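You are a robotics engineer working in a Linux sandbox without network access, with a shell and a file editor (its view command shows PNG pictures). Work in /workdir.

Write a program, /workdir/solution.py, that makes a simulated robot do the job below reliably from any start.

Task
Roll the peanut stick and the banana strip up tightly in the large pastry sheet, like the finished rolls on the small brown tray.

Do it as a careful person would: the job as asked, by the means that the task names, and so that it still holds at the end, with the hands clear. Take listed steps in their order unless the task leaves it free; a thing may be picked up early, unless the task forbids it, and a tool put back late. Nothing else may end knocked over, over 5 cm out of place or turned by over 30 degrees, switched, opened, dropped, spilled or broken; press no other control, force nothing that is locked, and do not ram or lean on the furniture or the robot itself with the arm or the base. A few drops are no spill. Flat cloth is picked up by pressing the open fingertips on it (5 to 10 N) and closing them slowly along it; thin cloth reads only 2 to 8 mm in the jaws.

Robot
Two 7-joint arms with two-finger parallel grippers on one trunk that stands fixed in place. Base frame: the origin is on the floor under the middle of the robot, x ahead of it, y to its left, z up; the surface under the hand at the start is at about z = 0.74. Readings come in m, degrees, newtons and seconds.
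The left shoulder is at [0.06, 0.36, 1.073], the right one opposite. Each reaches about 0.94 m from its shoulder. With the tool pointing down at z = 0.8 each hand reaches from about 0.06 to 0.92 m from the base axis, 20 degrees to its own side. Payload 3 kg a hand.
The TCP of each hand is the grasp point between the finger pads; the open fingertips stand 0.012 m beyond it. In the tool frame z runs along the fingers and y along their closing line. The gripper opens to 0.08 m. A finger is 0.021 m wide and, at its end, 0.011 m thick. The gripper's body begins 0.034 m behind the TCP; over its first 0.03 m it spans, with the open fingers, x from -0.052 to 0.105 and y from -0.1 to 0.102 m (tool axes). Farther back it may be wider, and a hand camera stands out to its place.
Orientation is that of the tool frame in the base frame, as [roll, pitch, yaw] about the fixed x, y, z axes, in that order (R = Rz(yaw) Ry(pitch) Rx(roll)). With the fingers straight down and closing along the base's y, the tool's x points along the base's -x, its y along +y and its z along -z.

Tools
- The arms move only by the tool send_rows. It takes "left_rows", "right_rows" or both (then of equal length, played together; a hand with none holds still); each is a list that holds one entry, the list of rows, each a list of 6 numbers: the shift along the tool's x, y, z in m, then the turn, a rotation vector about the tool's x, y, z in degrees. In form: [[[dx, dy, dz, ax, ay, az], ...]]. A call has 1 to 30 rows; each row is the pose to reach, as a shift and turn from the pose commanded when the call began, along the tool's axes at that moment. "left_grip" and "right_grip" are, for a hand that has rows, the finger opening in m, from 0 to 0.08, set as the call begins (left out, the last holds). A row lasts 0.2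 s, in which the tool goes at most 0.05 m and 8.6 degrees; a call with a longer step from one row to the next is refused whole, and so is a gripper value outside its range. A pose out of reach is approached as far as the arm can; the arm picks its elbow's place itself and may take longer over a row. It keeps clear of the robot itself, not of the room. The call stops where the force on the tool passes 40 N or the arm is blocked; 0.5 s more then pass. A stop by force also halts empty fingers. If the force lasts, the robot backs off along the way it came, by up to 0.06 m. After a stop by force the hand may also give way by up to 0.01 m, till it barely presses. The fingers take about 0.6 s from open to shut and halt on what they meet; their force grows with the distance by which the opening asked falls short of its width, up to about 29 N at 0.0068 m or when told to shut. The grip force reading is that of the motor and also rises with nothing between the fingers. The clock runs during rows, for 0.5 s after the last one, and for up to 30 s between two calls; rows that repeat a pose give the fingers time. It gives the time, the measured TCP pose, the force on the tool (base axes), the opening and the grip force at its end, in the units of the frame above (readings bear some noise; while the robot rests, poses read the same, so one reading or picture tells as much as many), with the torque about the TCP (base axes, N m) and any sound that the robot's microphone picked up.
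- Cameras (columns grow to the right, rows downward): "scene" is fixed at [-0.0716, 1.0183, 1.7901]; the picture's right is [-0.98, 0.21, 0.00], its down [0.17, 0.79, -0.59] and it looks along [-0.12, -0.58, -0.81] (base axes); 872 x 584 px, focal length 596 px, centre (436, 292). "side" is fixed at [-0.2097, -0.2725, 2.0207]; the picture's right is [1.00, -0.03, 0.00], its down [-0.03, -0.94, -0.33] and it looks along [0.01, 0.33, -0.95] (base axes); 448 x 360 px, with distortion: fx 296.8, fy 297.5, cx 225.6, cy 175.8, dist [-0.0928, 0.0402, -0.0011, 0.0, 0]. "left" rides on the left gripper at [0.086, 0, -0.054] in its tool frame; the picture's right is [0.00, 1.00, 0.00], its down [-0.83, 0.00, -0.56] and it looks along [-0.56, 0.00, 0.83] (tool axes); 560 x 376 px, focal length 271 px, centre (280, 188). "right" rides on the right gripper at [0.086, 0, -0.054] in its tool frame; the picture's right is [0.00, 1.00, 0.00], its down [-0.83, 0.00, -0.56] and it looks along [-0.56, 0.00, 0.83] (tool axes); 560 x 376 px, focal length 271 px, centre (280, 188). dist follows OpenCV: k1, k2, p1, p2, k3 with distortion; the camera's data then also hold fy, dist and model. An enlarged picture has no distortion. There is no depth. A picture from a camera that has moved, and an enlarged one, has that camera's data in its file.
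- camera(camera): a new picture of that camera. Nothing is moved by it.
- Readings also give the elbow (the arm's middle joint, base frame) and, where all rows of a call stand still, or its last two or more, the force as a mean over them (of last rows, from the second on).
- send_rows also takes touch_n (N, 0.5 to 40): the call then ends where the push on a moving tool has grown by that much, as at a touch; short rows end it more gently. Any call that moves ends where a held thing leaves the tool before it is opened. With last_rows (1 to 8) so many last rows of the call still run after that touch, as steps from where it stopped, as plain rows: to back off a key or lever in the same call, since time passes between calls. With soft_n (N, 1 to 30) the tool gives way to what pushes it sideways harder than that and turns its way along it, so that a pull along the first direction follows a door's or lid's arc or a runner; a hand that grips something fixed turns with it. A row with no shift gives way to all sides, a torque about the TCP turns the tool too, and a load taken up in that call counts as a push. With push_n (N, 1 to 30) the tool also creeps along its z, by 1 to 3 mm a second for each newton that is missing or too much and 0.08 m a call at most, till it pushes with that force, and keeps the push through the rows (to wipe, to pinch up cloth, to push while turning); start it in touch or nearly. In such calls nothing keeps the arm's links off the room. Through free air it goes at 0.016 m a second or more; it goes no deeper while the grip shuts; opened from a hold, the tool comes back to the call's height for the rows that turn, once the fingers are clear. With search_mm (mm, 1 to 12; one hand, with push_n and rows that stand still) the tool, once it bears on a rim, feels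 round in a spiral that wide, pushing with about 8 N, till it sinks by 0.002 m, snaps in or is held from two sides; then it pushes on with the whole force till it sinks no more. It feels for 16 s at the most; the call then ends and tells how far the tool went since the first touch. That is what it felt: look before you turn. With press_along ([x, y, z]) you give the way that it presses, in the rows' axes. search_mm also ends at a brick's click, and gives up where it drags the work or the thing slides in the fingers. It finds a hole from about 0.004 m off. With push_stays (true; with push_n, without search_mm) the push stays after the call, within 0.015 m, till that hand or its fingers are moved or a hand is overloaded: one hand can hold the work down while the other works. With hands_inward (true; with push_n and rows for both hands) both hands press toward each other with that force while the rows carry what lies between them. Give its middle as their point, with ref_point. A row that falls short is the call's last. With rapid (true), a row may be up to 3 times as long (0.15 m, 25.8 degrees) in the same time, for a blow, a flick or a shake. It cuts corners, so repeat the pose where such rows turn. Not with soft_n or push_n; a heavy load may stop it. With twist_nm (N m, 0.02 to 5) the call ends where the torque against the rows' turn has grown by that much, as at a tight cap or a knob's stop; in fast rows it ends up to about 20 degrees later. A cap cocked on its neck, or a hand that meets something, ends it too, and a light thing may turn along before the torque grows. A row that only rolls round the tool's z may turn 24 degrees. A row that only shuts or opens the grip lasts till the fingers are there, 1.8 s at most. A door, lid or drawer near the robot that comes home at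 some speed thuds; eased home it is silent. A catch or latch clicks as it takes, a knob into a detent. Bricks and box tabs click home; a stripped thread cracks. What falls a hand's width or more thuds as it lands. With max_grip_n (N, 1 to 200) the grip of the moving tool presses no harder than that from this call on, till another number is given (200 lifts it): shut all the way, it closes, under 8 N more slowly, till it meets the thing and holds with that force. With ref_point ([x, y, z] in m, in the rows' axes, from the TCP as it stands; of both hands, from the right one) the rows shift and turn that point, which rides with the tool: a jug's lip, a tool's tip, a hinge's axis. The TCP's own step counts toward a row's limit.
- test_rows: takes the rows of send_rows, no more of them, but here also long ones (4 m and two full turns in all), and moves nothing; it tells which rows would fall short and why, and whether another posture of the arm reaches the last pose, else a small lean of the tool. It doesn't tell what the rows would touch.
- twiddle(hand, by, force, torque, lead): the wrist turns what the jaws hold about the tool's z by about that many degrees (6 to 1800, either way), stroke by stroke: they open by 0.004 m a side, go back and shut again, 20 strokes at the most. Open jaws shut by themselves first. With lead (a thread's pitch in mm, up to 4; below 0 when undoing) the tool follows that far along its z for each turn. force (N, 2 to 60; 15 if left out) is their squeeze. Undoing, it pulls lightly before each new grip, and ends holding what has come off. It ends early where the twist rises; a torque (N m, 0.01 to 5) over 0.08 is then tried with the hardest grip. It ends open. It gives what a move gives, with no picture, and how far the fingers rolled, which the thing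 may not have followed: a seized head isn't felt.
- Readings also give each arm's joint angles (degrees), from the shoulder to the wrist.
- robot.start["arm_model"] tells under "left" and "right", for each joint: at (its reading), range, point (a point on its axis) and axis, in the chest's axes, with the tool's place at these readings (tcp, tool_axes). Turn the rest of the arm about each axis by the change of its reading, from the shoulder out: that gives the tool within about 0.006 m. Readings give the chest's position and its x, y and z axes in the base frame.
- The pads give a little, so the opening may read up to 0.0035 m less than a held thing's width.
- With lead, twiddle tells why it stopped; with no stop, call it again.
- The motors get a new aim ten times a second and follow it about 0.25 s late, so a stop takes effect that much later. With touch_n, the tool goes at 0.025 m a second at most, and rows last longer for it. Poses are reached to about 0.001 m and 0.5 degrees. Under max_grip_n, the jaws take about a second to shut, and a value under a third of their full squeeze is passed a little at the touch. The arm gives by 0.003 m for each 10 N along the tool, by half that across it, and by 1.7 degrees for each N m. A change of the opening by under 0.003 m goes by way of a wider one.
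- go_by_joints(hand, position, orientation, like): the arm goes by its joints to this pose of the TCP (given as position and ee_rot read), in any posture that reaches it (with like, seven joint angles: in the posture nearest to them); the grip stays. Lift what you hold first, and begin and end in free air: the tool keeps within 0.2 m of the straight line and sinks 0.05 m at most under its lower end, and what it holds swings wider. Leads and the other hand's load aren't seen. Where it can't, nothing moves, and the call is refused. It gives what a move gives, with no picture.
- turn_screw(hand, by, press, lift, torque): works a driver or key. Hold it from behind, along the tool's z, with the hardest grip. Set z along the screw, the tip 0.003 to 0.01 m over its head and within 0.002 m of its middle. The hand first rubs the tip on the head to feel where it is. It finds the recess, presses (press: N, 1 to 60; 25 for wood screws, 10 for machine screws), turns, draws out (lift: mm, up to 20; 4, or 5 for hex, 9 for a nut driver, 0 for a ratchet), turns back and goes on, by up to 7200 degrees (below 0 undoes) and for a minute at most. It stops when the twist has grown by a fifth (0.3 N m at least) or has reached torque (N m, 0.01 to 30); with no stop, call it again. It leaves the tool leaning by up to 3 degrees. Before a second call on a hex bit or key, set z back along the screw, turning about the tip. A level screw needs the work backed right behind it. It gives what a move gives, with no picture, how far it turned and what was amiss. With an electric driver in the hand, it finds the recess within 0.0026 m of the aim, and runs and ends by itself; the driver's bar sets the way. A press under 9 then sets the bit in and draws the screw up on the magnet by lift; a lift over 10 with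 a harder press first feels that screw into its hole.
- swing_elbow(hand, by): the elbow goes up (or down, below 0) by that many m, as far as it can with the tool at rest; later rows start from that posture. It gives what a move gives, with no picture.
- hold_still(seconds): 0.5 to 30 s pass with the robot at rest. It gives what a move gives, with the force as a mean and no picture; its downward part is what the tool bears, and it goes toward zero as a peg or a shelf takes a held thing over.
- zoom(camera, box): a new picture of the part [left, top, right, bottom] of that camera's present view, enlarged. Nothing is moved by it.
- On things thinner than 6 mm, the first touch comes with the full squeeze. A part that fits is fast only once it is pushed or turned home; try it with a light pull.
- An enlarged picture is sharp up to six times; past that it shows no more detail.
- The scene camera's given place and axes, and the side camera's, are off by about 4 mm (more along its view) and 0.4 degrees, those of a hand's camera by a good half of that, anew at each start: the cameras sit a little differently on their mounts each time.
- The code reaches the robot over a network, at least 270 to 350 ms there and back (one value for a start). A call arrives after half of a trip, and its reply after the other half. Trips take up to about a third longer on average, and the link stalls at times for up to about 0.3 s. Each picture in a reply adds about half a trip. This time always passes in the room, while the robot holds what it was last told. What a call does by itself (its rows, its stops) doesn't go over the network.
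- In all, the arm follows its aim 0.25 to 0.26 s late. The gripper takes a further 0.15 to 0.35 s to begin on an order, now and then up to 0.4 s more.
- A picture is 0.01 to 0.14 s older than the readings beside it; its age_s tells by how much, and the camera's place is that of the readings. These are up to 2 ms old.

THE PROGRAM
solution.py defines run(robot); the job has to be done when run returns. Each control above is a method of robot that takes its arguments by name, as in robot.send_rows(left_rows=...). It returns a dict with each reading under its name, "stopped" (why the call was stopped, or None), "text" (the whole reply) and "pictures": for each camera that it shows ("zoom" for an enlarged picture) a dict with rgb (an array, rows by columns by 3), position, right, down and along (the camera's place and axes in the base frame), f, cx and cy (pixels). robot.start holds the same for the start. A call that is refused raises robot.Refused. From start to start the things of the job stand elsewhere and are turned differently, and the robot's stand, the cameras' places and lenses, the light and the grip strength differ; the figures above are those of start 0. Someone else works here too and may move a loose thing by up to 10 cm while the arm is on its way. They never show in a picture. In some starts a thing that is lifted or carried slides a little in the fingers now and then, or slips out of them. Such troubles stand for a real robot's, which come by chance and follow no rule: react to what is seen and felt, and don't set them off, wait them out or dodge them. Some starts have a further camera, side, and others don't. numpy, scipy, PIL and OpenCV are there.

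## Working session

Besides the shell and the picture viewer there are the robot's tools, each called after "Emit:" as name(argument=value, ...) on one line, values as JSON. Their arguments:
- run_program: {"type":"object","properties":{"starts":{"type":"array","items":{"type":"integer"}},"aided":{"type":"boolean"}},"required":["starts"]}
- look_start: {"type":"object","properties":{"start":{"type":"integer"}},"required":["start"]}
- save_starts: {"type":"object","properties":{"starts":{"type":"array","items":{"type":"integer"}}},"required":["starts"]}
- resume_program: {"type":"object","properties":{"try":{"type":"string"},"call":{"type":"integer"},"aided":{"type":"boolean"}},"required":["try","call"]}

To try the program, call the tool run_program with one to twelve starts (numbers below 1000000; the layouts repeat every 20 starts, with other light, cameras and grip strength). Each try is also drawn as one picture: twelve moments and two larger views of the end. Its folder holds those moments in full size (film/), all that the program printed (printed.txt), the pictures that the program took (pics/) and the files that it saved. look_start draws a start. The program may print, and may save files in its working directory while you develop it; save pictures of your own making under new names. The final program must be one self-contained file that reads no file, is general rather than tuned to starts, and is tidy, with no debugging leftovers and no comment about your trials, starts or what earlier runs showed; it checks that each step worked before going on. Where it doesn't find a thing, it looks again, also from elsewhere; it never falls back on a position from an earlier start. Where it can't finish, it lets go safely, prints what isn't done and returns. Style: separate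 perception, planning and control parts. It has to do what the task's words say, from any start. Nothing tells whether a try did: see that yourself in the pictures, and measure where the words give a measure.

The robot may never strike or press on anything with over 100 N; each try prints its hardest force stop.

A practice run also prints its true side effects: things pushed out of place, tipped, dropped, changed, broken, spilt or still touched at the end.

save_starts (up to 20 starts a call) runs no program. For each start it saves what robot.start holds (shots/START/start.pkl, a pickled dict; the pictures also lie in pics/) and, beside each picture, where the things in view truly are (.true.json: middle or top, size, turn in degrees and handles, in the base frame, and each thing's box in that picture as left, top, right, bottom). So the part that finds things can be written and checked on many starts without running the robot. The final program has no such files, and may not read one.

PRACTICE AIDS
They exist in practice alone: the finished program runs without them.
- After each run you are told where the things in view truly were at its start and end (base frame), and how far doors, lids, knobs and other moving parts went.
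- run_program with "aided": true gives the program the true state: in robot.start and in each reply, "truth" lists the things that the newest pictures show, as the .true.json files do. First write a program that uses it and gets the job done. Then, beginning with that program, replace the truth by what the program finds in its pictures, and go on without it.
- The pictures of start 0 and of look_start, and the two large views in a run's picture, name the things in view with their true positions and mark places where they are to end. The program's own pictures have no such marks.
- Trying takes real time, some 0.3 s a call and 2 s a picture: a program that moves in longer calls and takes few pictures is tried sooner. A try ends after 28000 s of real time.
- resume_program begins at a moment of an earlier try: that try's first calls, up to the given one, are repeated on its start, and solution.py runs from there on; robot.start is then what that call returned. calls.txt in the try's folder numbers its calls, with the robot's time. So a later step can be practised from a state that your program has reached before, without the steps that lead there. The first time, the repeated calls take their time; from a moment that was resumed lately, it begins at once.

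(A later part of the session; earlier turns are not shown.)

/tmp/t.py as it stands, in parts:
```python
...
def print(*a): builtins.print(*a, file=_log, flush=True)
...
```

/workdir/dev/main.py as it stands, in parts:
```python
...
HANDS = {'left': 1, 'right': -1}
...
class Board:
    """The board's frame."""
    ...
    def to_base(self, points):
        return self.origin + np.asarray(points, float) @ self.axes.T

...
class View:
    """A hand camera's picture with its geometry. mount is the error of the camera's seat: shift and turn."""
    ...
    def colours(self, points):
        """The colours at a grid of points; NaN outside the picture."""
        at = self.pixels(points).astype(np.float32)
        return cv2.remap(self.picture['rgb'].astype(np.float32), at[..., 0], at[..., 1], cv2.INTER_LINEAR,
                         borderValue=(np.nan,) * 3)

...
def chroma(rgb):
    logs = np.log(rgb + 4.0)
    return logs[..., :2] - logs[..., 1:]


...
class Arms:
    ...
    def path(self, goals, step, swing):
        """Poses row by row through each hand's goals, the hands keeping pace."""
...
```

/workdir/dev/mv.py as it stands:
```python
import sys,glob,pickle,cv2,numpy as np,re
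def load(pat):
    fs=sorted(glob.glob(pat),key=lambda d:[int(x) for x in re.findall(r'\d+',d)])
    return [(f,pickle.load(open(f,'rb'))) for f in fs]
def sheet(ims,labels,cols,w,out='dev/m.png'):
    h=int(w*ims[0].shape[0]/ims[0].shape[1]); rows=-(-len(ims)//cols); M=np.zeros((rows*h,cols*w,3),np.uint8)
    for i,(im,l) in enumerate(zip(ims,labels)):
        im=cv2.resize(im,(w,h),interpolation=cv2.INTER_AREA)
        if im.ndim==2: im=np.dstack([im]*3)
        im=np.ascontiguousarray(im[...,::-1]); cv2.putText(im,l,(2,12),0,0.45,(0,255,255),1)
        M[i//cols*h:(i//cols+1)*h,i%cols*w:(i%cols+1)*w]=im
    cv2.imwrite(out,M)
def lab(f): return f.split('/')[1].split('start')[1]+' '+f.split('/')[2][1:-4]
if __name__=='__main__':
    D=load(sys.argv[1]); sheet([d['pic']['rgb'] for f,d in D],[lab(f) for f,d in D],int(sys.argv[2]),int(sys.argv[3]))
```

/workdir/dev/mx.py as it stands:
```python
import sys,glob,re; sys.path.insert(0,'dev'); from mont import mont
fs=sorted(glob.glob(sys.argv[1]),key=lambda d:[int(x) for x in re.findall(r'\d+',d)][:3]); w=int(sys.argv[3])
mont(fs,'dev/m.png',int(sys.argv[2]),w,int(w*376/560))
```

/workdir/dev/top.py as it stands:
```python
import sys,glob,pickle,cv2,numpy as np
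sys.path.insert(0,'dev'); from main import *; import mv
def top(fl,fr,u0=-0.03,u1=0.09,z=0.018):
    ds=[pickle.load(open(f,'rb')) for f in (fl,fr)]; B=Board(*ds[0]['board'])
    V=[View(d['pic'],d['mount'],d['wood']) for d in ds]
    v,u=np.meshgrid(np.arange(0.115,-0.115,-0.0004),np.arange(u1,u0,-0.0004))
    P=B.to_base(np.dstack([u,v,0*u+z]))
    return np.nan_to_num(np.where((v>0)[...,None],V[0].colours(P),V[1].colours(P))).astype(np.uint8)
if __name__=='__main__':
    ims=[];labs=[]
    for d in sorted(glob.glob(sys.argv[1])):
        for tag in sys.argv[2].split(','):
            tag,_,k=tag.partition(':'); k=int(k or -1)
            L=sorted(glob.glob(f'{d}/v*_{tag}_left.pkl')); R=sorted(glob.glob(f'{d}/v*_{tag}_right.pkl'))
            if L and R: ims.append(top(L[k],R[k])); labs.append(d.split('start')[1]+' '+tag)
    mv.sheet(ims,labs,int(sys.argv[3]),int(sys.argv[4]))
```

```bash
cd /workdir; cat runs/046_start810/log.txt | cut -c1-220; grep slideout runs/046_start810/calls.log | cut -c1-300; ls runs/046_start810; python3 dev/mv.py 'runs/046_start810/v*slideout*.pkl' 4 480
```

```text
[3] search_board -> Board([521.2 -45.6] 3.71) 
[10] spread_elbow left (., .) -> None 
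[27] spread_elbow right (., .) -> None 
[39] find_board -> None Board([524.8 -40.6] 3.63) true [0.526, -0.041, 0.748] -86.0 mounts [array([ 3.5, -1.8,  4.9,  2.3, -1.3,  0. ]), array([ 1.2,  1.8, -1.7,  7.1, -3.1, -2.2])] wood [array([34.8, 33.9]), array([31.8
[42] survey 60.0 -> . Board([524.8 -39.9] 3.58) sheet u[  33.   44. -125. -130.] v-7 p[-108.  279.   -8.] b[186. 263.  -8.]
[42] edge 1 -> Edge(v -10.5 u [42.0, 33.0]) 
[57] survey 60.0 -> . Board([524.9 -40.2] 3.65) sheet u[ 78.  82. -88. -92.] v-8 p[-107.  280.   -8.] b[186. 263.  -8.]
[57] edge 1 -> Edge(v -9.5 u [81.0, 77.5]) 
[71] survey 60.0 -> . Board([524.9 -40.2] 3.67) sheet u[121. 120. -50. -48.] v-10 p[-107.  280.   -8.] b[186. 263.  -8.]
[71] edge 1 -> Edge(v -9.0 u [106.5, 120.8]) 
[83] survey 60.0 -> . Board([525.  -40.1] 3.64) sheet u[121. 133. -35. -49.] v-6 p[-107.  280.   -8.] b[186. 263.  -8.]
[83] edge 1 -> Edge(v -10.5 u [106.5, 120.5]) 
[95] survey 60.0 -> . Board([525.  -40.6] 3.66) sheet u[145. -17. -48. 120.] v-2 p[-107.  280.   -8.] b[186. 263.  -8.]
[95] edge 1 -> Edge(v -10.0 u [106.5, 120.3]) 
[107] survey 60.0 -> . Board([525.1 -40.1] 3.71) sheet u[159.  -0. -45. 119.] v-1 p[-107.  280.   -8.] b[186. 263.  -8.]
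[107] GIVEUP the edge of the pastry sheet is not to be seen
[113] survey 30.0 -> . Board([524.8 -40.1] 3.66) sheet u[159.  -0. -45. 119.] v-1 p[-107.  280.   -8.] b[186. 263.  -8.]
[113] bare -> 655.2 
[113] END widths [120.  158.5 156.3 154.3 154.3 155.3 128.  123.8 119.8 115.8 111.5] bare 0.6552371342976899
[42.4] slideout send_rows {'max_grip_n': 200, 'left_rows': 1, 'left_grip': 0.08} | l [ 60.7 105.  110.4] F[0.0, -0.3, 0.0] w 0.0799 g 0.0 E[ 35  48 115] q[-38  73  82 111 -77  77 -15] | r [  60.1 -104.8  109.7] F[-0.1, 0.2, -1.2] w 0.0797 g 0.1 E[ 33 -53 115] q[-48  74  84 116 -78  77 -28] 
[46.2] slideout send_rows {'max_grip_n': 200, 'left_rows': 3, 'left_grip': 0.012} | l [ 2.3 50.5 40.2] F[0.2, 0.7, 0.8] w 0.0123 g 0.1 E[ 37  45 111] q[-30  79  77 111 -80  75 -12] | r [ -4.5 -69.9  41.2] F[-0.3, 0.0, 0.1] w 0.0118 g 0.1 E[ 34 -52 113] q[-45  76  77 122 -81  74 -17] 
[47.9] slideout send_rows {'left_rows': 4} | l [ 4.7 49.2  4.7] F[1.0, 0.1, 0.3] w 0.0123 g 0.0 E[ 38  44 110] q[-28  81  73 109 -82  72 -12] | r [ -4.4 -70.7   5.7] F[0.7, 0.0, 0.4] w 0.0118 g 0.0 E[ 34 -52 111] q[-44  79  73 121 -85  71 -16] 
[53.6] slideout send_rows {'left_rows': 24} | l [45.2 49.   4.5] F[-0.8, 0.7, 0.5] w 0.0123 g 0.0 E[ 38  43 109] q[-26  82  73 102 -81  73 -16] | r [ 41.2 -70.9   3.7] F[0.9, 0.0, -0.4] w 0.0118 g 0.0 E[ 35 -50 110] q[-40  80  73 112 -83  72 -23] 
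[55.1] slideout send_rows {'left_rows': 3} | l [44.4 49.1 34.2] F[-0.3, 0.1, 0.6] w 0.0123 g 0.1 E[ 38  43 111] q[-27  80  76 103 -79  75 -15] | r [ 39.7 -70.6  33.5] F[-0.4, 1.0, 0.4] w 0.0118 g 0.0 E[ 35 -51 111] q[-42  79  76 114 -81  74 -23] 
[57.2] slideout send_rows {'max_grip_n': 200, 'left_rows': 3, 'left_grip': 0.08} | l [ 59.4 104.  110.7] F[-0.6, -0.7, -0.1] w 0.0802 g 0.1 E[ 35  48 115] q[-38  74  83 112 -77  78 -15] | r [  60.4 -104.7  109.9] F[0.3, 0.2, 0.4] w 0.08 g 0.0 E[ 33 -53 115] q[-48  74  83 116 -78  77 -28] 
[60.8] slideout send_rows {'max_grip_n': 200, 'left_rows': 2, 'left_grip': 0.012} | l [43.1 51.1 40.9] F[-0.3, 0.6, -0.8] w 0.0123 g 0.0 E[ 38  43 111] q[-28  80  76 104 -79  75 -14] | r [ 40.4 -69.2  41.7] F[-0.2, 0.6, -0.3] w 0.0114 g 0.0 E[ 35 -50 112] q[-41  78  77 113 -80  75 -24] 
[62.4] slideout send_rows {'left_rows': 4} | l [42.6 50.8  4.5] F[-0.5, 0.6, 0.0] w 0.0123 g 0.0 E[ 38  43 109] q[-26  82  73 103 -81  73 -14] | r [ 39.4 -70.3   5.2] F[0.8, 0.3, 0.5] w 0.0114 g 0.1 E[ 36 -50 111] q[-40  80  73 112 -83  72 -23] 
[67.7] slideout send_rows {'left_rows': 22} | l [84.  50.7  4.4] F[-0.4, 0.5, 0.4] w 0.0123 g 0.1 E[ 38  42 109] q[-24  83  73  95 -80  74 -18] | r [ 83.8 -69.5   4.7] F[0.2, -0.3, 0.5] w 0.0114 g 0.0 E[ 37 -48 110] q[-36  82  73 103 -82  74 -29] 
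[69.4] slideout send_rows {'left_rows': 3} | l [84.4 50.8 34.9] F[-0.2, -0.4, 0.2] w 0.0123 g 0.0 E[ 38  42 110] q[-24  80  75  96 -78  76 -18] | r [ 83.4 -69.9  33.9] F[0.5, 0.5, -0.5] w 0.0114 g 0.1 E[ 36 -49 111] q[-37  80  76 104 -80  76 -29] 
[71.3] slideout send_rows {'max_grip_n': 200, 'left_rows': 3, 'left_grip': 0.08} | l [ 59.9 104.5 109.5] F[-1.1, -0.2, 0.0] w 0.0793 g 0.0 E[ 35  48 115] q[-38  73  82 111 -77  77 -15] | r [  60.5 -104.3  109.7] F[0.2, 0.2, -0.1] w 0.0801 g 0.0 E[ 32 -53 115] q[-48  74  83 116 -78  77 -28] 
[74.7] slideout send_rows {'max_grip_n': 200, 'left_rows': 2, 'left_grip': 0.012} | l [68.5 51.7 41. ] F[0.1, -0.2, -0.1] w 0.0124 g 0.2 E[ 38  42 111] q[-26  79  75 100 -77  75 -10] | r [ 81.9 -69.4  42.6] F[0.1, -0.8, 0.4] w 0.0119 g 0.1 E[ 36 -48 112] q[-37  79  77 105 -79  77 -35] 
[76.4] slideout send_rows {'left_rows': 4} | l [70.2 50.1  5.7] F[-0.1, -0.7, -0.6] w 0.0124 g 0.0 E[ 38  42 109] q[-25  82  73  98 -80  73 -10] | r [ 84.4 -68.6   5. ] F[-0.3, 0.2, -0.5] w 0.0119 g 0.0 E[ 36 -48 109] q[-36  82  73 103 -82  75 -36] 
[79.7] slideout send_rows {'left_rows': 12} | l [83.9 51.2  3.6] F[0.7, 0.0, -0.1] w 0.0124 g 0.1 E[ 38  41 109] q[-23  83  73  95 -80  74 -18] | r [ 82.7 -68.7   3.2] F[-0.2, 0.5, -0.1] w 0.0119 g 0.1 E[ 36 -48 110] q[-36  81  73 103 -81  73 -30] 
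[81.2] slideout send_rows {'left_rows': 3} | l [84.2 51.5 33.8] F[0.4, 0.8, 0.2] w 0.0124 g 0.0 E[ 38  42 110] q[-24  80  75  96 -78  76 -18] | r [ 83.  -69.   33.5] F[0.1, 0.5, 0.4] w 0.0119 g 0.1 E[ 36 -49 111] q[-37  80  76 104 -80  76 -30] 
[83.2] slideout send_rows {'max_grip_n': 200, 'left_rows': 3, 'left_grip': 0.08} | l [ 59.9 104.1 109.8] F[-0.5, 0.5, 0.3] w 0.0796 g 0.2 E[ 35  48 115] q[-38  73  82 112 -77  77 -15] | r [  59.2 -104.2  110. ] F[-0.3, 0.1, 0.0] w 0.0798 g 0.1 E[ 33 -53 115] q[-48  74  84 116 -78  77 -28] 
[86.6] slideout send_rows {'max_grip_n': 200, 'left_rows': 2, 'left_grip': 0.012} | l [68.4 48.4 40.6] F[0.2, -0.5, 0.5] w 0.012 g 0.0 E[ 38  42 111] q[-25  79  75  99 -77  75 -10] | r [ 82.3 -70.8  40.3] F[0.9, 0.2, 1.0] w 0.0118 g 0.1 E[ 36 -48 112] q[-37  79  76 105 -79  76 -35] 
[88.0] slideout send_rows {'left_rows': 3} | l [68.9 50.2  5.8] F[0.1, -0.1, 0.0] w 0.012 g 0.1 E[ 38  42 109] q[-25  82  73  98 -80  73 -10] | r [ 82.9 -69.8   5.6] F[-0.2, -0.2, 0.9] w 0.0118 g 0.0 E[ 36 -48 110] q[-36  81  73 103 -82  74 -35] 
[91.3] slideout send_rows {'left_rows': 12} | l [84.7 51.1  4.5] F[0.3, -0.3, -0.7] w 0.012 g 0.1 E[ 38  41 109] q[-24  83  73  95 -80  74 -18] | r [ 83.3 -71.1   4.4] F[0.9, 0.2, -2.1] w 0.0118 g 0.0 E[ 36 -48 109] q[-36  82  73 104 -82  74 -30] 
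[92.8] slideout send_rows {'left_rows': 3} | l [84.6 50.7 35. ] F[0.0, -0.9, -0.3] w 0.012 g 0.1 E[ 38  41 111] q[-24  80  75  96 -78  76 -18] | r [ 83.1 -70.9  34.6] F[0.4, 0.6, 0.5] w 0.0118 g 0.0 E[ 36 -48 111] q[-37  79  75 105 -79  75 -30] 
[94.9] slideout send_rows {'max_grip_n': 200, 'left_rows': 3, 'left_grip': 0.08} | l [ 60.4 103.7 109.2] F[-0.2, -0.7, 0.3] w 0.0799 g 0.0 E[ 35  48 115] q[-38  73  82 111 -76  77 -15] | r [  59.2 -104.8  109.4] F[0.6, -0.4, 0.2] w 0.0802 g 0.1 E[ 33 -53 115] q[-48  74  83 116 -78  77 -28] 
[98.3] slideout send_rows {'max_grip_n': 200, 'left_rows': 2, 'left_grip': 0.012} | l [67.8 49.  41. ] F[0.1, -0.2, -0.3] w 0.0116 g 0.0 E[ 38  43 111] q[-26  79  75  99 -77  75 -10] | r [ 83.8 -69.5  41.6] F[0.0, -0.7, 0.7] w 0.0117 g 0.0 E[ 36 -48 111] q[-37  79  76 104 -79  76 -35] 
[100.0] slideout send_rows {'left_rows': 4} | l [70.4 51.1  6.1] F[0.0, -0.2, -0.3] w 0.0116 g 0.0 E[ 38  42 109] q[-25  82  73  98 -80  73 -11] | r [ 81.1 -69.9   4.9] F[0.1, 0.3, 0.0] w 0.0117 g 0.0 E[ 36 -48 109] q[-36  82  73 104 -82  74 -35] 
[103.3] slideout send_rows {'left_rows': 12} | l [84.1 50.2  3.3] F[0.0, 0.0, 0.6] w 0.0116 g 0.1 E[ 38  41 109] q[-23  82  72  95 -79  73 -18] | r [ 83.3 -70.5   4.2] F[0.5, 0.1, -0.6] w 0.0117 g 0.0 E[ 36 -48 109] q[-36  81  73 103 -81  73 -30] 
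[104.8] slideout send_rows {'left_rows': 3} | l [84.2 50.  34.1] F[0.6, 0.7, -0.7] w 0.0116 g 0.0 E[ 38  42 110] q[-24  80  75  96 -78  76 -18] | r [ 83.  -70.5  33.9] F[-0.1, -0.8, 0.0] w 0.0117 g 0.1 E[ 36 -49 111] q[-37  80  76 105 -79  76 -30] 
[106.8] slideout send_rows {'max_grip_n': 200, 'left_rows': 3, 'left_grip': 0.08} | l [ 59.5 104.7 109.2] F[0.0, 0.3, -0.3] w 0.08 g 0.1 E[ 35  48 115] q[-38  73  82 112 -77  77 -15] | r [  60.5 -104.1  110.8] F[0.5, 1.2, -0.5] w 0.08 g 0.1 E[ 33 -53 115] q[-48  73  83 116 -77  77 -28] 
[110.7] slideout send_rows {'max_grip_n': 200, 'left_rows': 7, 'left_grip': 0.08} | l [ -0.3 369.8 263.4] F[-0.6, -0.7, -0.3] w 0.08 g 0.0 E[ 15  65 120] q[-88  73 110 136 -64  91 -39] | r [ -45.8 -289.1  261.3] F[0.5, 0.2, 0.5] w 0.08 g 0.0 E[ 14 -65 120] q[-89  72 110 136 -63  90 -39] 
calls.log
calls.txt
film
film.png
log.txt
pics
printed.txt
solution.py
v01_searchboard_left.pkl
v02_findboard_left.pkl
v03_findboard_left.pkl
v04_findboard_right.pkl
v05_findboard_right.pkl
v06_findboard_left.pkl
v07_findboard_right.pkl
v08_slideout_left.pkl
v09_slideout_right.pkl
v10_slideout_left.pkl
v11_slideout_right.pkl
v12_slideout_left.pkl
v13_slideout_right.pkl
v14_slideout_left.pkl
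v15_slideout_right.pkl
v16_slideout_left.pkl
v17_slideout_right.pkl
v18_slideout_left.pkl
v19_slideout_right.pkl
v20_end_left.pkl
v21_end_right.pkl
x22_endl.png
x23_endr.png
```

View /workdir/dev/m.png

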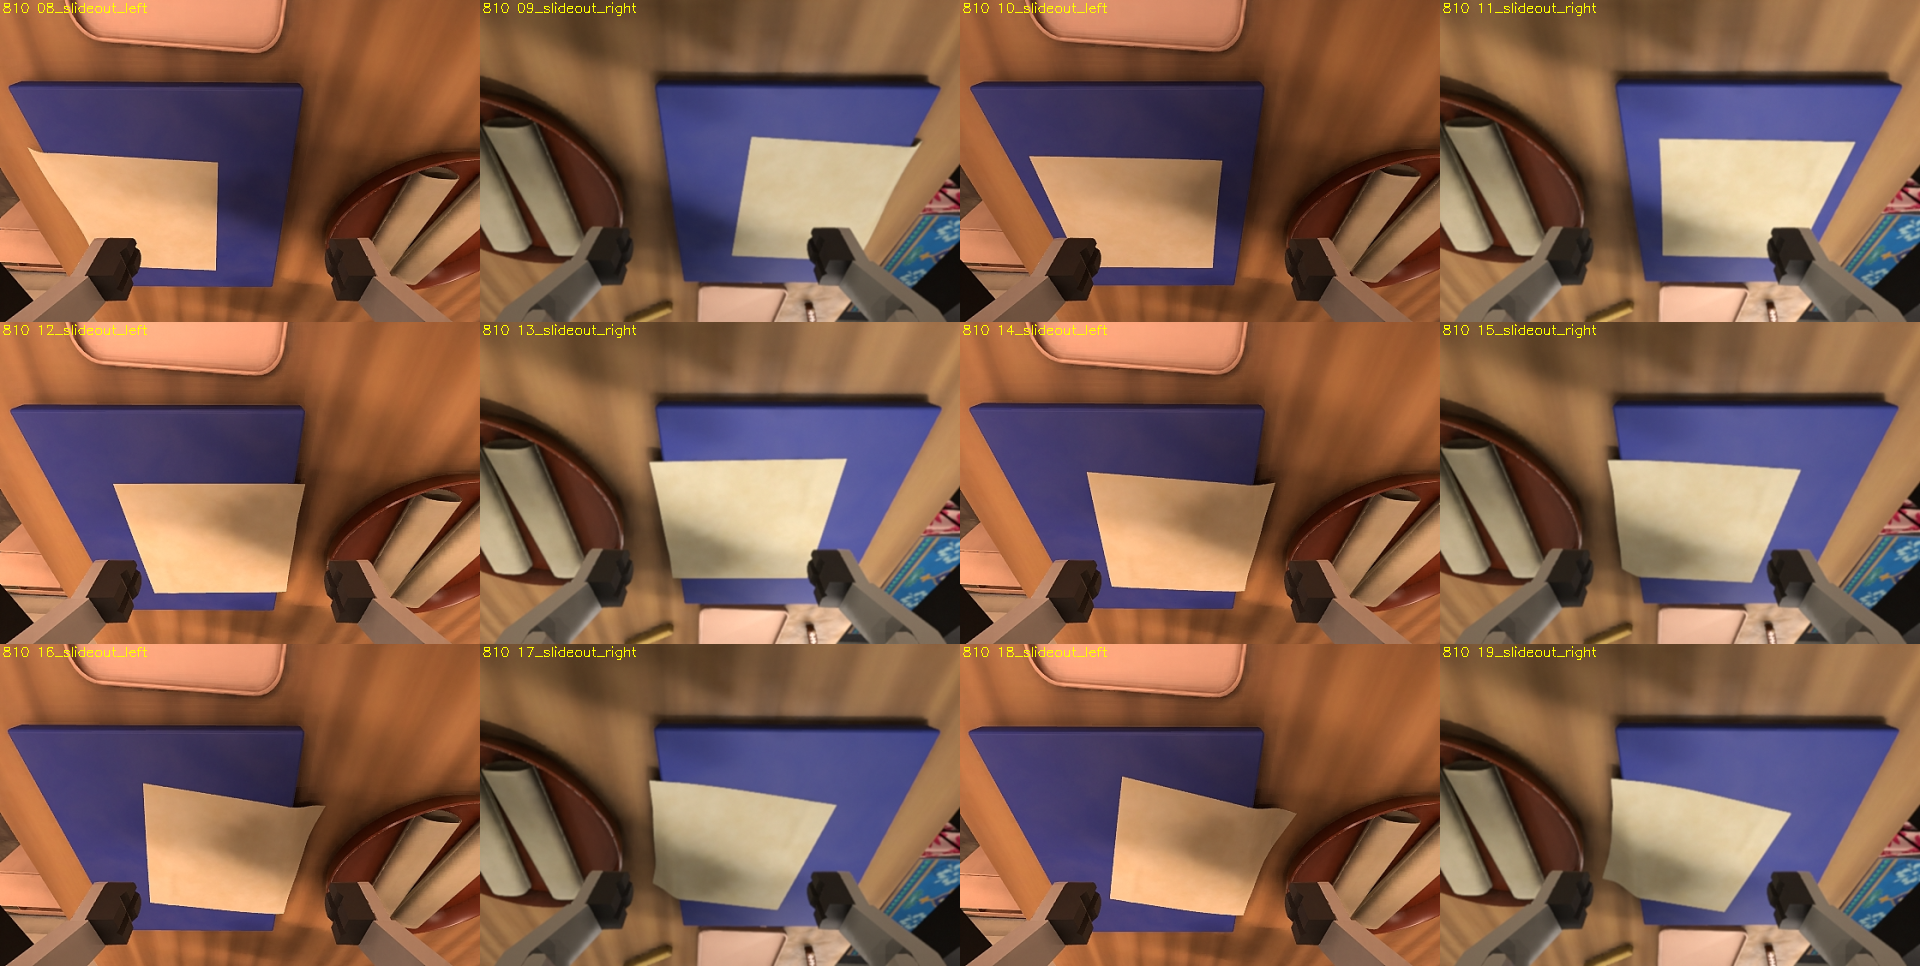

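```bash
cd /workdir; cat > dev/woodchk.py <<'EOF'
import sys,glob,pickle,numpy as np
sys.path.insert(0,'dev'); from main import *
rows=[]
for d in sorted(glob.glob('runs/0[3-9]*_start*')):
    for hand in HANDS:
        fs=sorted(glob.glob(f'{d}/v*_slideout_{hand}.pkl'))
        if not fs: continue
        D=pickle.load(open(fs[0],'rb'))
        if D['wood'] is None: continue
        B=Board(*D['board']); V=View(D['pic'],D['mount'],D['wood'])
        u,v=np.meshgrid(np.arange(-0.16,0.16,0.004),np.arange(-0.19,0.19,0.004))
        ring=(np.abs(u)>0.13)|(np.abs(v)>0.16)
        c=V.colours(B.to_base(np.dstack([u,v,0*u-0.016])))[ring]; c=c[~np.isnan(c).any(1)]
        w=np.median(chroma(c),axis=0)
        rows.append((d.split('start')[1],hand,*D['wood'],*w,*np.median(c,0)))
seen=set()
for r in sorted(rows,key=lambda r:r[4]):
    if r[:2] in seen: continue
    seen.add(r[:2])
    if abs(r[2]-r[4])>0.025 or abs(r[3]-r[5])>0.04: print(r[:2],np.round(r[2:],2))
A=np.array([r[4:] for r in rows]); print(len(seen),np.percentile(A,[0,5,50,95,100],axis=0).round(2))
EOF
python3 dev/woodchk.py; ls shots | wc -l; grep -h END runs/046_*/log.txt; python3 dev/mx.py 'runs/046_*/x*.png' 6 320
```

```text
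('744', 'right') [ 0.18  0.29  0.16  0.25 97.6  84.11 67.75]
('775', 'left') [  0.2    0.35   0.19   0.29 118.97 100.5   81.16]
('812', 'right') [  0.22   0.33   0.2    0.28 135.01 113.27  88.98]
('801', 'right') [  0.23   0.35   0.21   0.3  135.57 112.26  92.13]
('733', 'left') [  0.22   0.44   0.21   0.39 118.47  96.77  67.09]
('775', 'right') [  0.23   0.37   0.21   0.3  113.27  92.59  73.81]
('743', 'right') [  0.24   0.37   0.22   0.3  122.94  97.5   76.54]
('743', 'left') [  0.25   0.39   0.22   0.34 131.19 105.66  81.28]
('802', 'left') [  0.25   0.34   0.23   0.29 124.69  97.91  76.77]
('803', 'right') [  0.25   0.39   0.24   0.33 114.19  91.77  66.9 ]
('795', 'right') [  0.26   0.42   0.25   0.36 119.12  92.56  71.36]
('812', 'left') [  0.26   0.37   0.25   0.33 137.63 107.99  79.18]
('726', 'right') [  0.26   0.44   0.25   0.39 107.25  84.07  63.32]
('800', 'right') [  0.27   0.39   0.25   0.34 142.11 110.31  81.9 ]
('795', 'left') [  0.28   0.42   0.26   0.36 124.48  98.7   72.73]
('808', 'right') [  0.28   0.41   0.26   0.33 105.26  82.6   64.26]
('740', 'right') [  0.27   0.42   0.26   0.38 111.37  86.53  61.  ]
('803', 'left') [  0.28   0.41   0.26   0.36 138.69 109.88  79.16]
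('774', 'right') [  0.28   0.4    0.26   0.35 125.63  97.17  69.86]
('799', 'right') [ 0.29  0.42  0.27  0.34 94.97 73.31 57.03]
('776', 'right') [  0.29   0.4    0.28   0.34 112.85  86.91  67.35]
('733', 'right') [  0.29   0.41   0.28   0.37 113.59  87.02  63.19]
('768', 'right') [  0.3    0.42   0.29   0.38 111.    83.41  59.67]
('729', 'right') [  0.31   0.4    0.29   0.36 164.31 123.39  91.22]
('767', 'right') [  0.31   0.4    0.29   0.36 110.71  83.83  64.75]
('712', 'right') [  0.31   0.42   0.3    0.37 136.92 103.11  75.31]
('799', 'left') [  0.32   0.44   0.3    0.35 140.96 103.93  75.98]
('712', 'left') [  0.32   0.43   0.3    0.38 136.44  99.29  68.88]
('806', 'right') [  0.32   0.44   0.31   0.4  112.88  83.42  58.95]
('810', 'left') [  0.35   0.34   0.5    0.54 148.31  87.41  53.62]
68 [[1.6000e-01 2.5000e-01 8.8000e+01 7.0380e+01 4.7620e+01]
 [2.0000e-01 2.9000e-01 9.9390e+01 8.0150e+01 5.6340e+01]
 [2.7000e-01 3.6000e-01 1.2010e+02 9.3920e+01 6.7970e+01]
 [3.3000e-01 4.3000e-01 1.4756e+02 1.1219e+02 8.6370e+01]
 [5.0000e-01 5.4000e-01 1.6431e+02 1.2339e+02 9.2130e+01]]
26
[309] END widths [38.  38.8 38.5 37.5 39.  39.3 40.  40.  41.3 41.3 41.5] bare 0.01539555788040164
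[345] END widths [37.8 37.5 39.5 40.  39.8 39.5 39.  39.5 38.8 38.5 38.5] bare 0.003228081266085312
[345] END widths [36.  40.5 44.  43.  42.  42.5 41.5 40.3 40.  39.5 39. ] bare 0.0002011134599645936
[312] END widths [39.5 39.  38.5 39.  40.  40.  39.5 38.5 38.5 39.  40.5] bare 0.006420702238877625
[334] END widths [39.5 39.  39.3 40.5 39.8 40.  39.5 38.5 38.  40.  39.5] bare 0.006794316569964103
[342] END widths [36.8 38.8 39.  40.  40.5 39.8 38.8 38.  38.  38.5 38.5] bare 0.00777316490809124
[312] END widths [38.  39.  39.  40.  40.5 39.5 40.  39.8 38.  39.  39. ] bare 0.01753769516944888
[323] END widths [40.5 40.  39.8 39.  39.5 38.  38.3 38.  38.  37.5 37.5] bare 0.002946929633617406
[316] END widths [40.5 39.3 39.  40.  41.  41.5 41.  38.5 38.5 39.5 39.5] bare 0.01174814800421399
[113] END widths [120.  158.5 156.3 154.3 154.3 155.3 128.  123.8 119.8 115.8 111.5] bare 0.6552371342976899
[338] END widths [41.3 38.5 39.8 38.5 38.3 38.5 38.5 40.5 41.5 40.  29.5] bare 2.0925941256185407e-05
[315] END widths [37.3 38.5 40.3 40.  40.5 38.5 39.  39.5 38.8 39.5 40. ] bare 0.000790677219629289
```

View /workdir/dev/m.png

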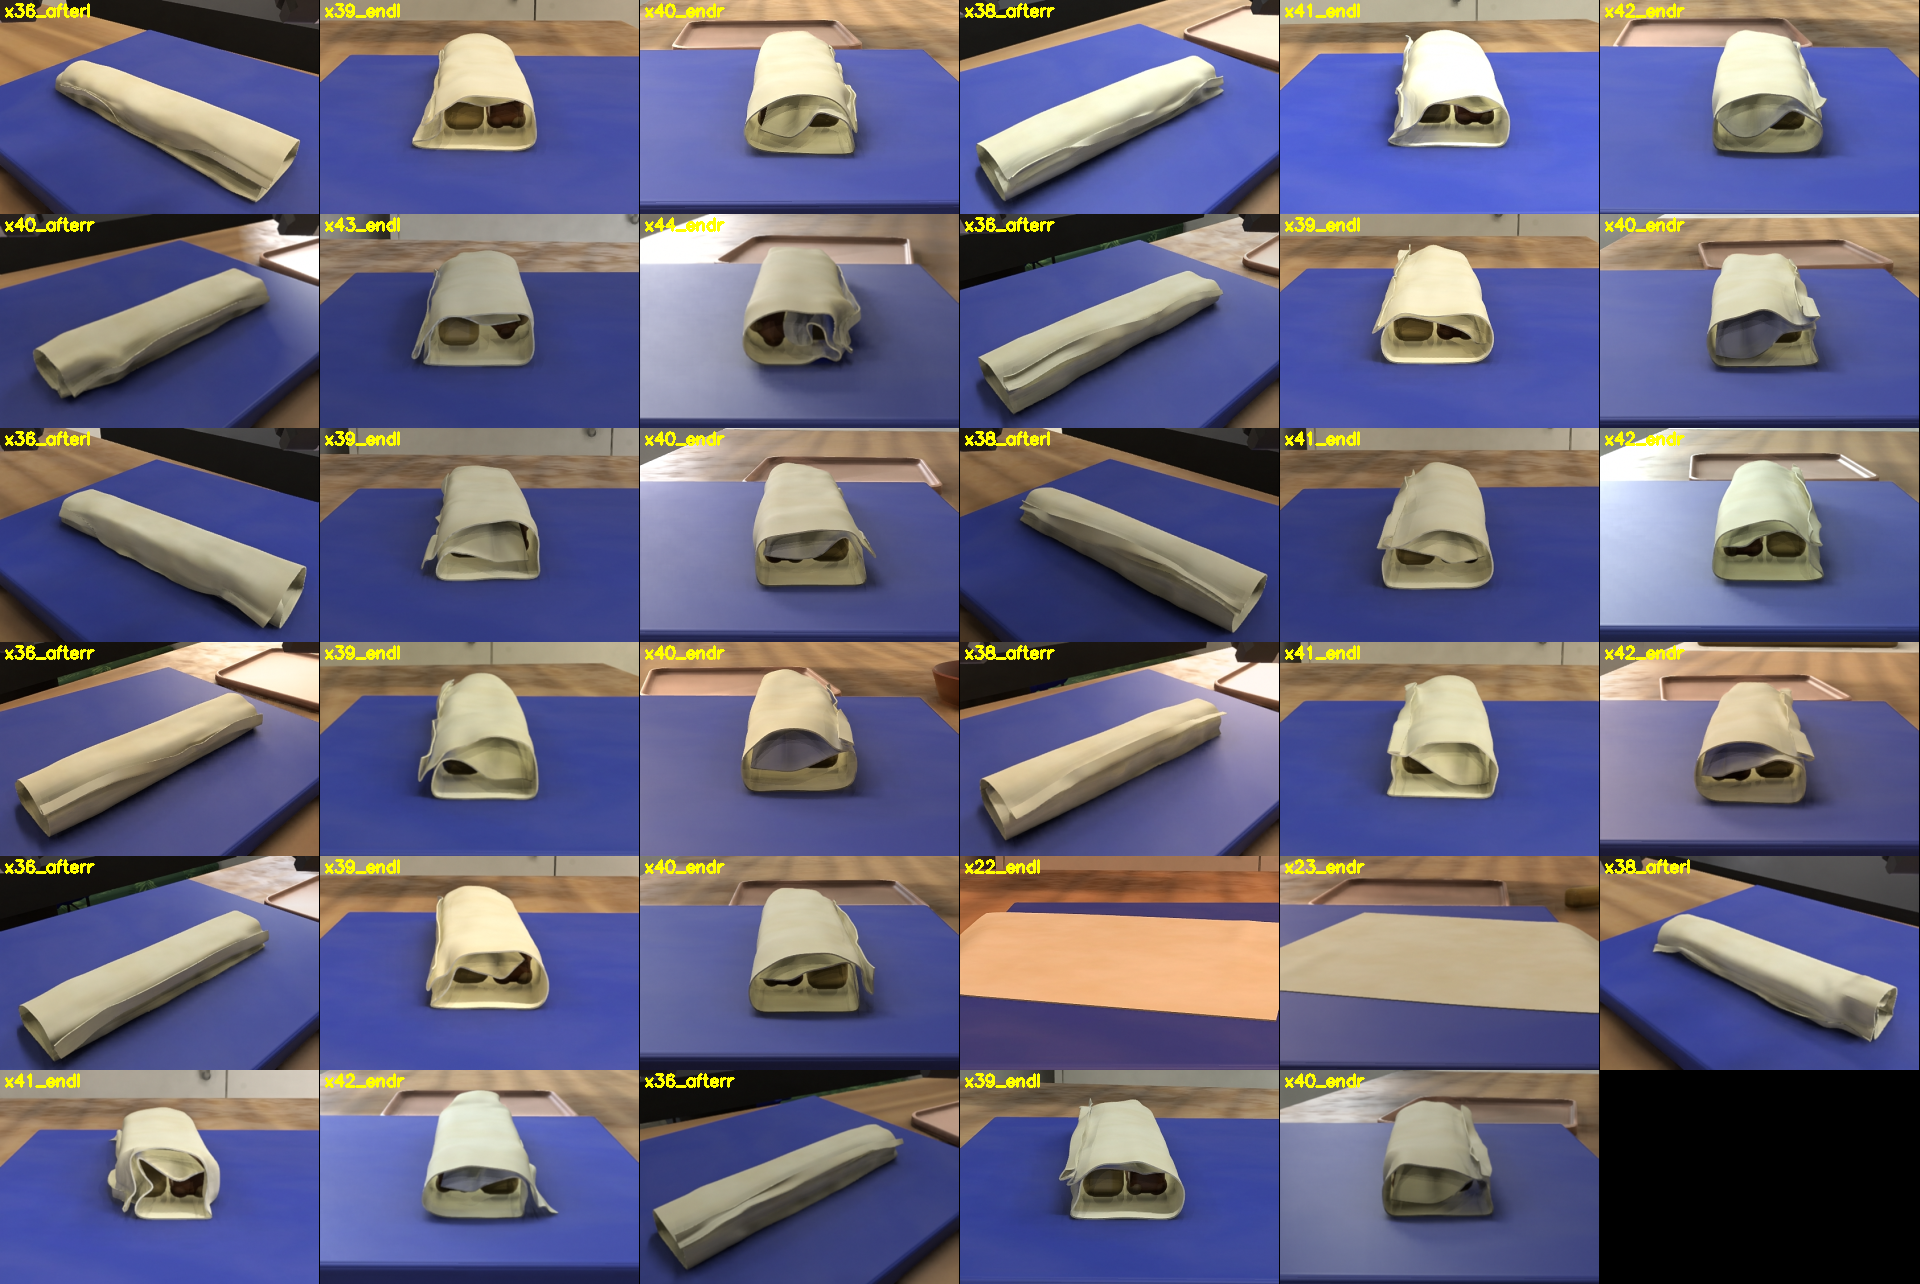

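```bash
cd /workdir; python3 dev/top.py 'runs/046_start8[01]2' firmroll:0,firmroll:1,end 3 600; for s in 802 812; do grep -E 'squeeze|FAILED|width' runs/046_start$s/log.txt | cut -c1-200; done; grep firmroll runs/046_start802/calls.log | cut -c1-200 | tail -32
```

```text
[104]    MOVE FAILED stopped in row 6 (left hand): the force on the tool changed by as much as was asked; the commanded pose now lies on the row's line, as far along as the tool got [('left', array([ 
[190] squeeze 39.3 -4.5 68.0 0.0 -> 30.9 w 0.068 0.0725 gap 0.55
[274] squeeze 30.5 -5.1 47.0 36.0 -> 37.1 w 0.0469 0.0719 gap 0.548
[286] squeeze 30.0 -41.1 47.0 36.0 -> 37.2 w 0.0469 0.0723 gap 0.573
[297] squeeze 31.5 30.9 47.0 36.0 -> 37.2 w 0.0469 0.0723 gap 0.519
[308] squeeze 30.5 -77.1 47.0 36.0 -> 36.3 w 0.0469 0.0725 gap 0.6
[323] squeeze 32.0 66.9 47.0 36.0 -> 36.5 w 0.0469 0.0725 gap 0.489
[326] width -5.2 -> 42.0 
[326] width -41.2 -> 43.5 
[326] width 30.8 -> 40.5 
[326] width -77.2 -> 36.5 
[326] width 66.8 -> 39.0 
[345] END widths [36.  40.5 44.  43.  42.  42.5 41.5 40.3 40.  39.5 39. ] bare 0.0002011134599645936
[96]    MOVE FAILED stopped in row 8 (right hand): the force on the tool changed by as much as was asked; the commanded pose now lies on the row's line, as far along as the tool got [('right', array([
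[107]    MOVE FAILED stopped in row 7 (right hand): the force on the tool changed by as much as was asked; the commanded pose now lies on the row's line, as far along as the tool got [('right', array(
[139]    MOVE FAILED stopped in row 7 (left hand): the force on the tool changed by as much as was asked; the commanded pose now lies on the row's line, as far along as the tool got [('left', array([-
[172] squeeze 39.4 -6.5 68.0 0.0 -> 30.8 w 0.0714 0.0678 gap 0.494
[269] squeeze 33.0 -9.9 47.0 36.0 -> 35.8 w 0.0716 0.0467 gap 0.488
[280] squeeze 34.0 -45.9 47.0 36.0 -> 36.1 w 0.0721 0.0467 gap 0.455
[290] squeeze 32.0 26.1 47.0 36.0 -> 35.9 w 0.072 0.0467 gap 0.52
[306] squeeze 35.0 -81.9 47.0 36.0 -> 36.2 w 0.0722 0.0467 gap 0.429
[317] squeeze 31.0 62.1 47.0 36.0 -> 36.6 w 0.0722 0.0467 gap 0.551
[319] width -14.4 -> 38.0 
[319] width -50.4 -> 39.0 
[319] width 21.6 -> 41.0 
[319] width -86.4 -> 40.5 
[319] width 57.6 -> 32.0 
[338] END widths [41.3 38.5 39.8 38.5 38.3 38.5 38.5 40.5 41.5 40.  29.5] bare 2.0925941256185407e-05
[260.5] firmroll send_rows {'max_grip_n': 200, 'left_rows': 1, 'left_grip': 0.08} | l [ 30.7 105.1 109.7] F[-0.1, -1.1, 0.4] w 0.08 g 0.0 E[ 35  46 120] q[-34  64  80 122 -72  69   0] | r [  31.3 -105
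[265.4] firmroll send_rows {'max_grip_n': 200, 'left_rows': 8, 'left_grip': 0.047} | l [ 88.2 416.7 265.9] F[0.3, -0.4, 0.1] w 0.0469 g 0.1 E[ 14  64 121] q[-90  69 110 136 -61  88 -40] | r [28.9 -6.4
[266.6] firmroll send_rows {'right_rows': 2} | r [30.5 -3.6 32.1] F[1.6, -0.4, 0.9] w 0.0469 g 0.0 E[ 33 -51 116] q[-43  70  74 127 -83  66 -18] 
[269.1] firmroll send_rows {'touch_n': 6, 'right_rows': 8} | r [30.1 -6.9  4.3] F[-0.2, -1.0, 0.8] w 0.0469 g 0.1 E[ 34 -51 115] q[-42  71  70 126 -86  63 -18] 
[271.0] firmroll send_rows {'max_grip_n': 200, 'right_rows': 3, 'right_grip': 0.036} | r [30.  -7.   4.5] F[-0.1, -0.3, 1.2] w 0.0371 g 3.7 E[ 34 -51 115] q[-42  71  70 126 -86  63 -18] 
[272.9] firmroll send_rows {'max_grip_n': 12, 'right_rows': 3, 'right_grip': 0.072} | r [30.1 -7.   4.2] F[-0.4, -0.1, -0.3] w 0.0719 g 0.2 E[ 34 -51 115] q[-42  71  70 126 -86  63 -18] 
[274.5] firmroll send_rows {'right_rows': 4} | r [29.  -6.5 49.4] F[-0.1, 0.2, 0.4] w 0.0719 g 0.1 E[ 33 -52 117] q[-45  69  76 128 -81  67 -19] 
[276.8] firmroll send_rows {'max_grip_n': 200, 'left_rows': 1, 'left_grip': 0.047} | l [ 87.5 419.1 261.1] F[0.4, -0.6, 0.4] w 0.0469 g 0.0 E[ 14  64 122] q[-90  69 110 137 -61  87 -40] | r [ 30.4 -43
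[278.1] firmroll send_rows {'right_rows': 2} | r [ 30.6 -41.1  32.3] F[0.6, -0.2, -0.8] w 0.0471 g 0.1 E[ 32 -53 117] q[-49  69  74 130 -83  65 -21] 
[280.6] firmroll send_rows {'touch_n': 6, 'right_rows': 8} | r [ 30.4 -40.    4. ] F[-0.5, 0.4, 0.3] w 0.0471 g 0.0 E[ 33 -53 115] q[-47  70  70 129 -86  63 -20] 
[282.4] firmroll send_rows {'max_grip_n': 200, 'right_rows': 3, 'right_grip': 0.036} | r [ 30.4 -40.    4.3] F[-0.6, -0.2, 0.7] w 0.0372 g 3.4 E[ 33 -53 115] q[-47  70  70 129 -86  63 -20] 
[284.3] firmroll send_rows {'max_grip_n': 12, 'right_rows': 3, 'right_grip': 0.072} | r [ 30.4 -40.    4.3] F[-0.8, 0.0, -0.9] w 0.0723 g 0.0 E[ 33 -53 115] q[-47  70  70 129 -86  63 -20] 
[286.1] firmroll send_rows {'right_rows': 4} | r [ 31.1 -39.3  49.7] F[0.4, 0.7, 0.8] w 0.0723 g 0.1 E[ 31 -54 117] q[-50  68  76 130 -82  66 -22] 
[287.9] firmroll send_rows {'max_grip_n': 200, 'left_rows': 2, 'left_grip': 0.047} | l [ 88.5 417.8 261.4] F[0.6, -0.4, 0.4] w 0.0469 g 0.0 E[ 14  64 121] q[-90  69 110 136 -61  87 -40] | r [29.4 31.4
[289.2] firmroll send_rows {'right_rows': 2} | r [32.2 30.  30.9] F[0.4, 0.1, -0.7] w 0.0472 g 0.0 E[ 35 -48 116] q[-38  70  73 124 -82  66 -16] 
[291.6] firmroll send_rows {'touch_n': 6, 'right_rows': 7} | r [32.2 30.5  4. ] F[1.3, -0.2, -0.3] w 0.0472 g 0.2 E[ 36 -48 114] q[-36  72  70 123 -85  64 -15] 
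[293.6] firmroll send_rows {'max_grip_n': 200, 'right_rows': 3, 'right_grip': 0.036} | r [32.2 30.4  4.3] F[-0.5, 0.4, 1.1] w 0.0372 g 3.6 E[ 36 -48 114] q[-36  72  70 123 -85  64 -15] 
[295.7] firmroll send_rows {'max_grip_n': 12, 'right_rows': 3, 'right_grip': 0.072} | r [32.2 30.4  4.3] F[0.1, 0.5, -0.1] w 0.0723 g 0.1 E[ 36 -48 114] q[-36  72  70 123 -85  64 -15] 
[297.4] firmroll send_rows {'right_rows': 4} | r [31.6 30.4 47.6] F[0.1, 0.0, -0.2] w 0.0723 g 0.0 E[ 35 -49 116] q[-39  70  75 125 -81  67 -16] 
[299.0] firmroll send_rows {'max_grip_n': 200, 'left_rows': 3, 'left_grip': 0.047} | l [ 87.4 417.5 261. ] F[-0.9, 0.8, 0.5] w 0.0469 g 0.1 E[ 14  64 121] q[-90  69 110 137 -61  87 -40] | r [ 31.1 -78
[300.3] firmroll send_rows {'right_rows': 2} | r [ 30.2 -77.4  31.8] F[-0.2, 0.9, 0.1] w 0.0472 g 0.1 E[ 30 -56 117] q[-54  68  74 132 -84  64 -25] 
[302.6] firmroll send_rows {'touch_n': 6, 'right_rows': 7} | r [ 30.8 -76.8   4.6] F[-0.1, -0.3, -0.1] w 0.0472 g 0.1 E[ 31 -56 115] q[-52  70  70 131 -87  62 -24] 
[304.3] firmroll send_rows {'max_grip_n': 200, 'right_rows': 3, 'right_grip': 0.036} | r [ 31.1 -76.1   4.1] F[-0.2, -0.7, -0.2] w 0.0363 g 0.9 E[ 31 -55 116] q[-52  70  70 131 -87  62 -24] 
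[306.2] firmroll send_rows {'max_grip_n': 12, 'right_rows': 3, 'right_grip': 0.072} | r [ 31.1 -76.1   4.1] F[-0.2, -0.3, 0.9] w 0.0725 g 0.0 E[ 31 -55 116] q[-52  70  70 131 -87  62 -24] 
[307.9] firmroll send_rows {'right_rows': 4} | r [ 30.1 -76.1  48.1] F[0.3, 0.6, -0.5] w 0.0725 g 0.1 E[ 30 -56 118] q[-55  67  76 133 -82  65 -25] 
[309.6] firmroll send_rows {'max_grip_n': 200, 'left_rows': 4, 'left_grip': 0.047} | l [ 89.  418.6 261.7] F[0.3, 0.3, 0.5] w 0.0469 g 0.2 E[ 14  64 122] q[-90  68 110 136 -61  87 -40] | r [31.1 68.1 
[310.9] firmroll send_rows {'right_rows': 2} | r [31.5 64.8 30.9] F[-0.3, -0.4, 0.2] w 0.0475 g 0.1 E[ 36 -46 115] q[-32  71  73 121 -82  66 -14] 
[313.3] firmroll send_rows {'touch_n': 6, 'right_rows': 7} | r [33.3 67.9  3.6] F[1.1, -0.7, -0.5] w 0.0475 g 0.0 E[ 36 -45 114] q[-30  73  70 119 -84  64 -13] 
[319.6] firmroll send_rows {'max_grip_n': 200, 'right_rows': 3, 'right_grip': 0.036} | r [33.2 67.8  3.6] F[0.3, -0.6, -0.4] w 0.0365 g 0.0 E[ 36 -45 114] q[-30  73  70 119 -84  64 -13] 
[321.5] firmroll send_rows {'max_grip_n': 12, 'right_rows': 3, 'right_grip': 0.072} | r [33.2 67.8  3.6] F[0.0, 0.3, 0.4] w 0.0725 g 0.0 E[ 36 -45 114] q[-30  73  70 119 -84  64 -13] 
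[323.2] firmroll send_rows {'right_rows': 4} | r [33.6 67.5 49. ] F[0.8, -0.3, 0.0] w 0.0725 g 0.1 E[ 36 -46 116] q[-33  70  75 121 -80  67 -14] 
[326.0] firmroll send_rows {'max_grip_n': 200, 'left_rows': 8, 'left_grip': 0.08} | l [ 29.3 105.8 110.2] F[0.9, -0.7, -0.6] w 0.08 g 0.1 E[ 35  46 120] q[-34  64  80 122 -72  69   0] | r [  30.6 -105
```

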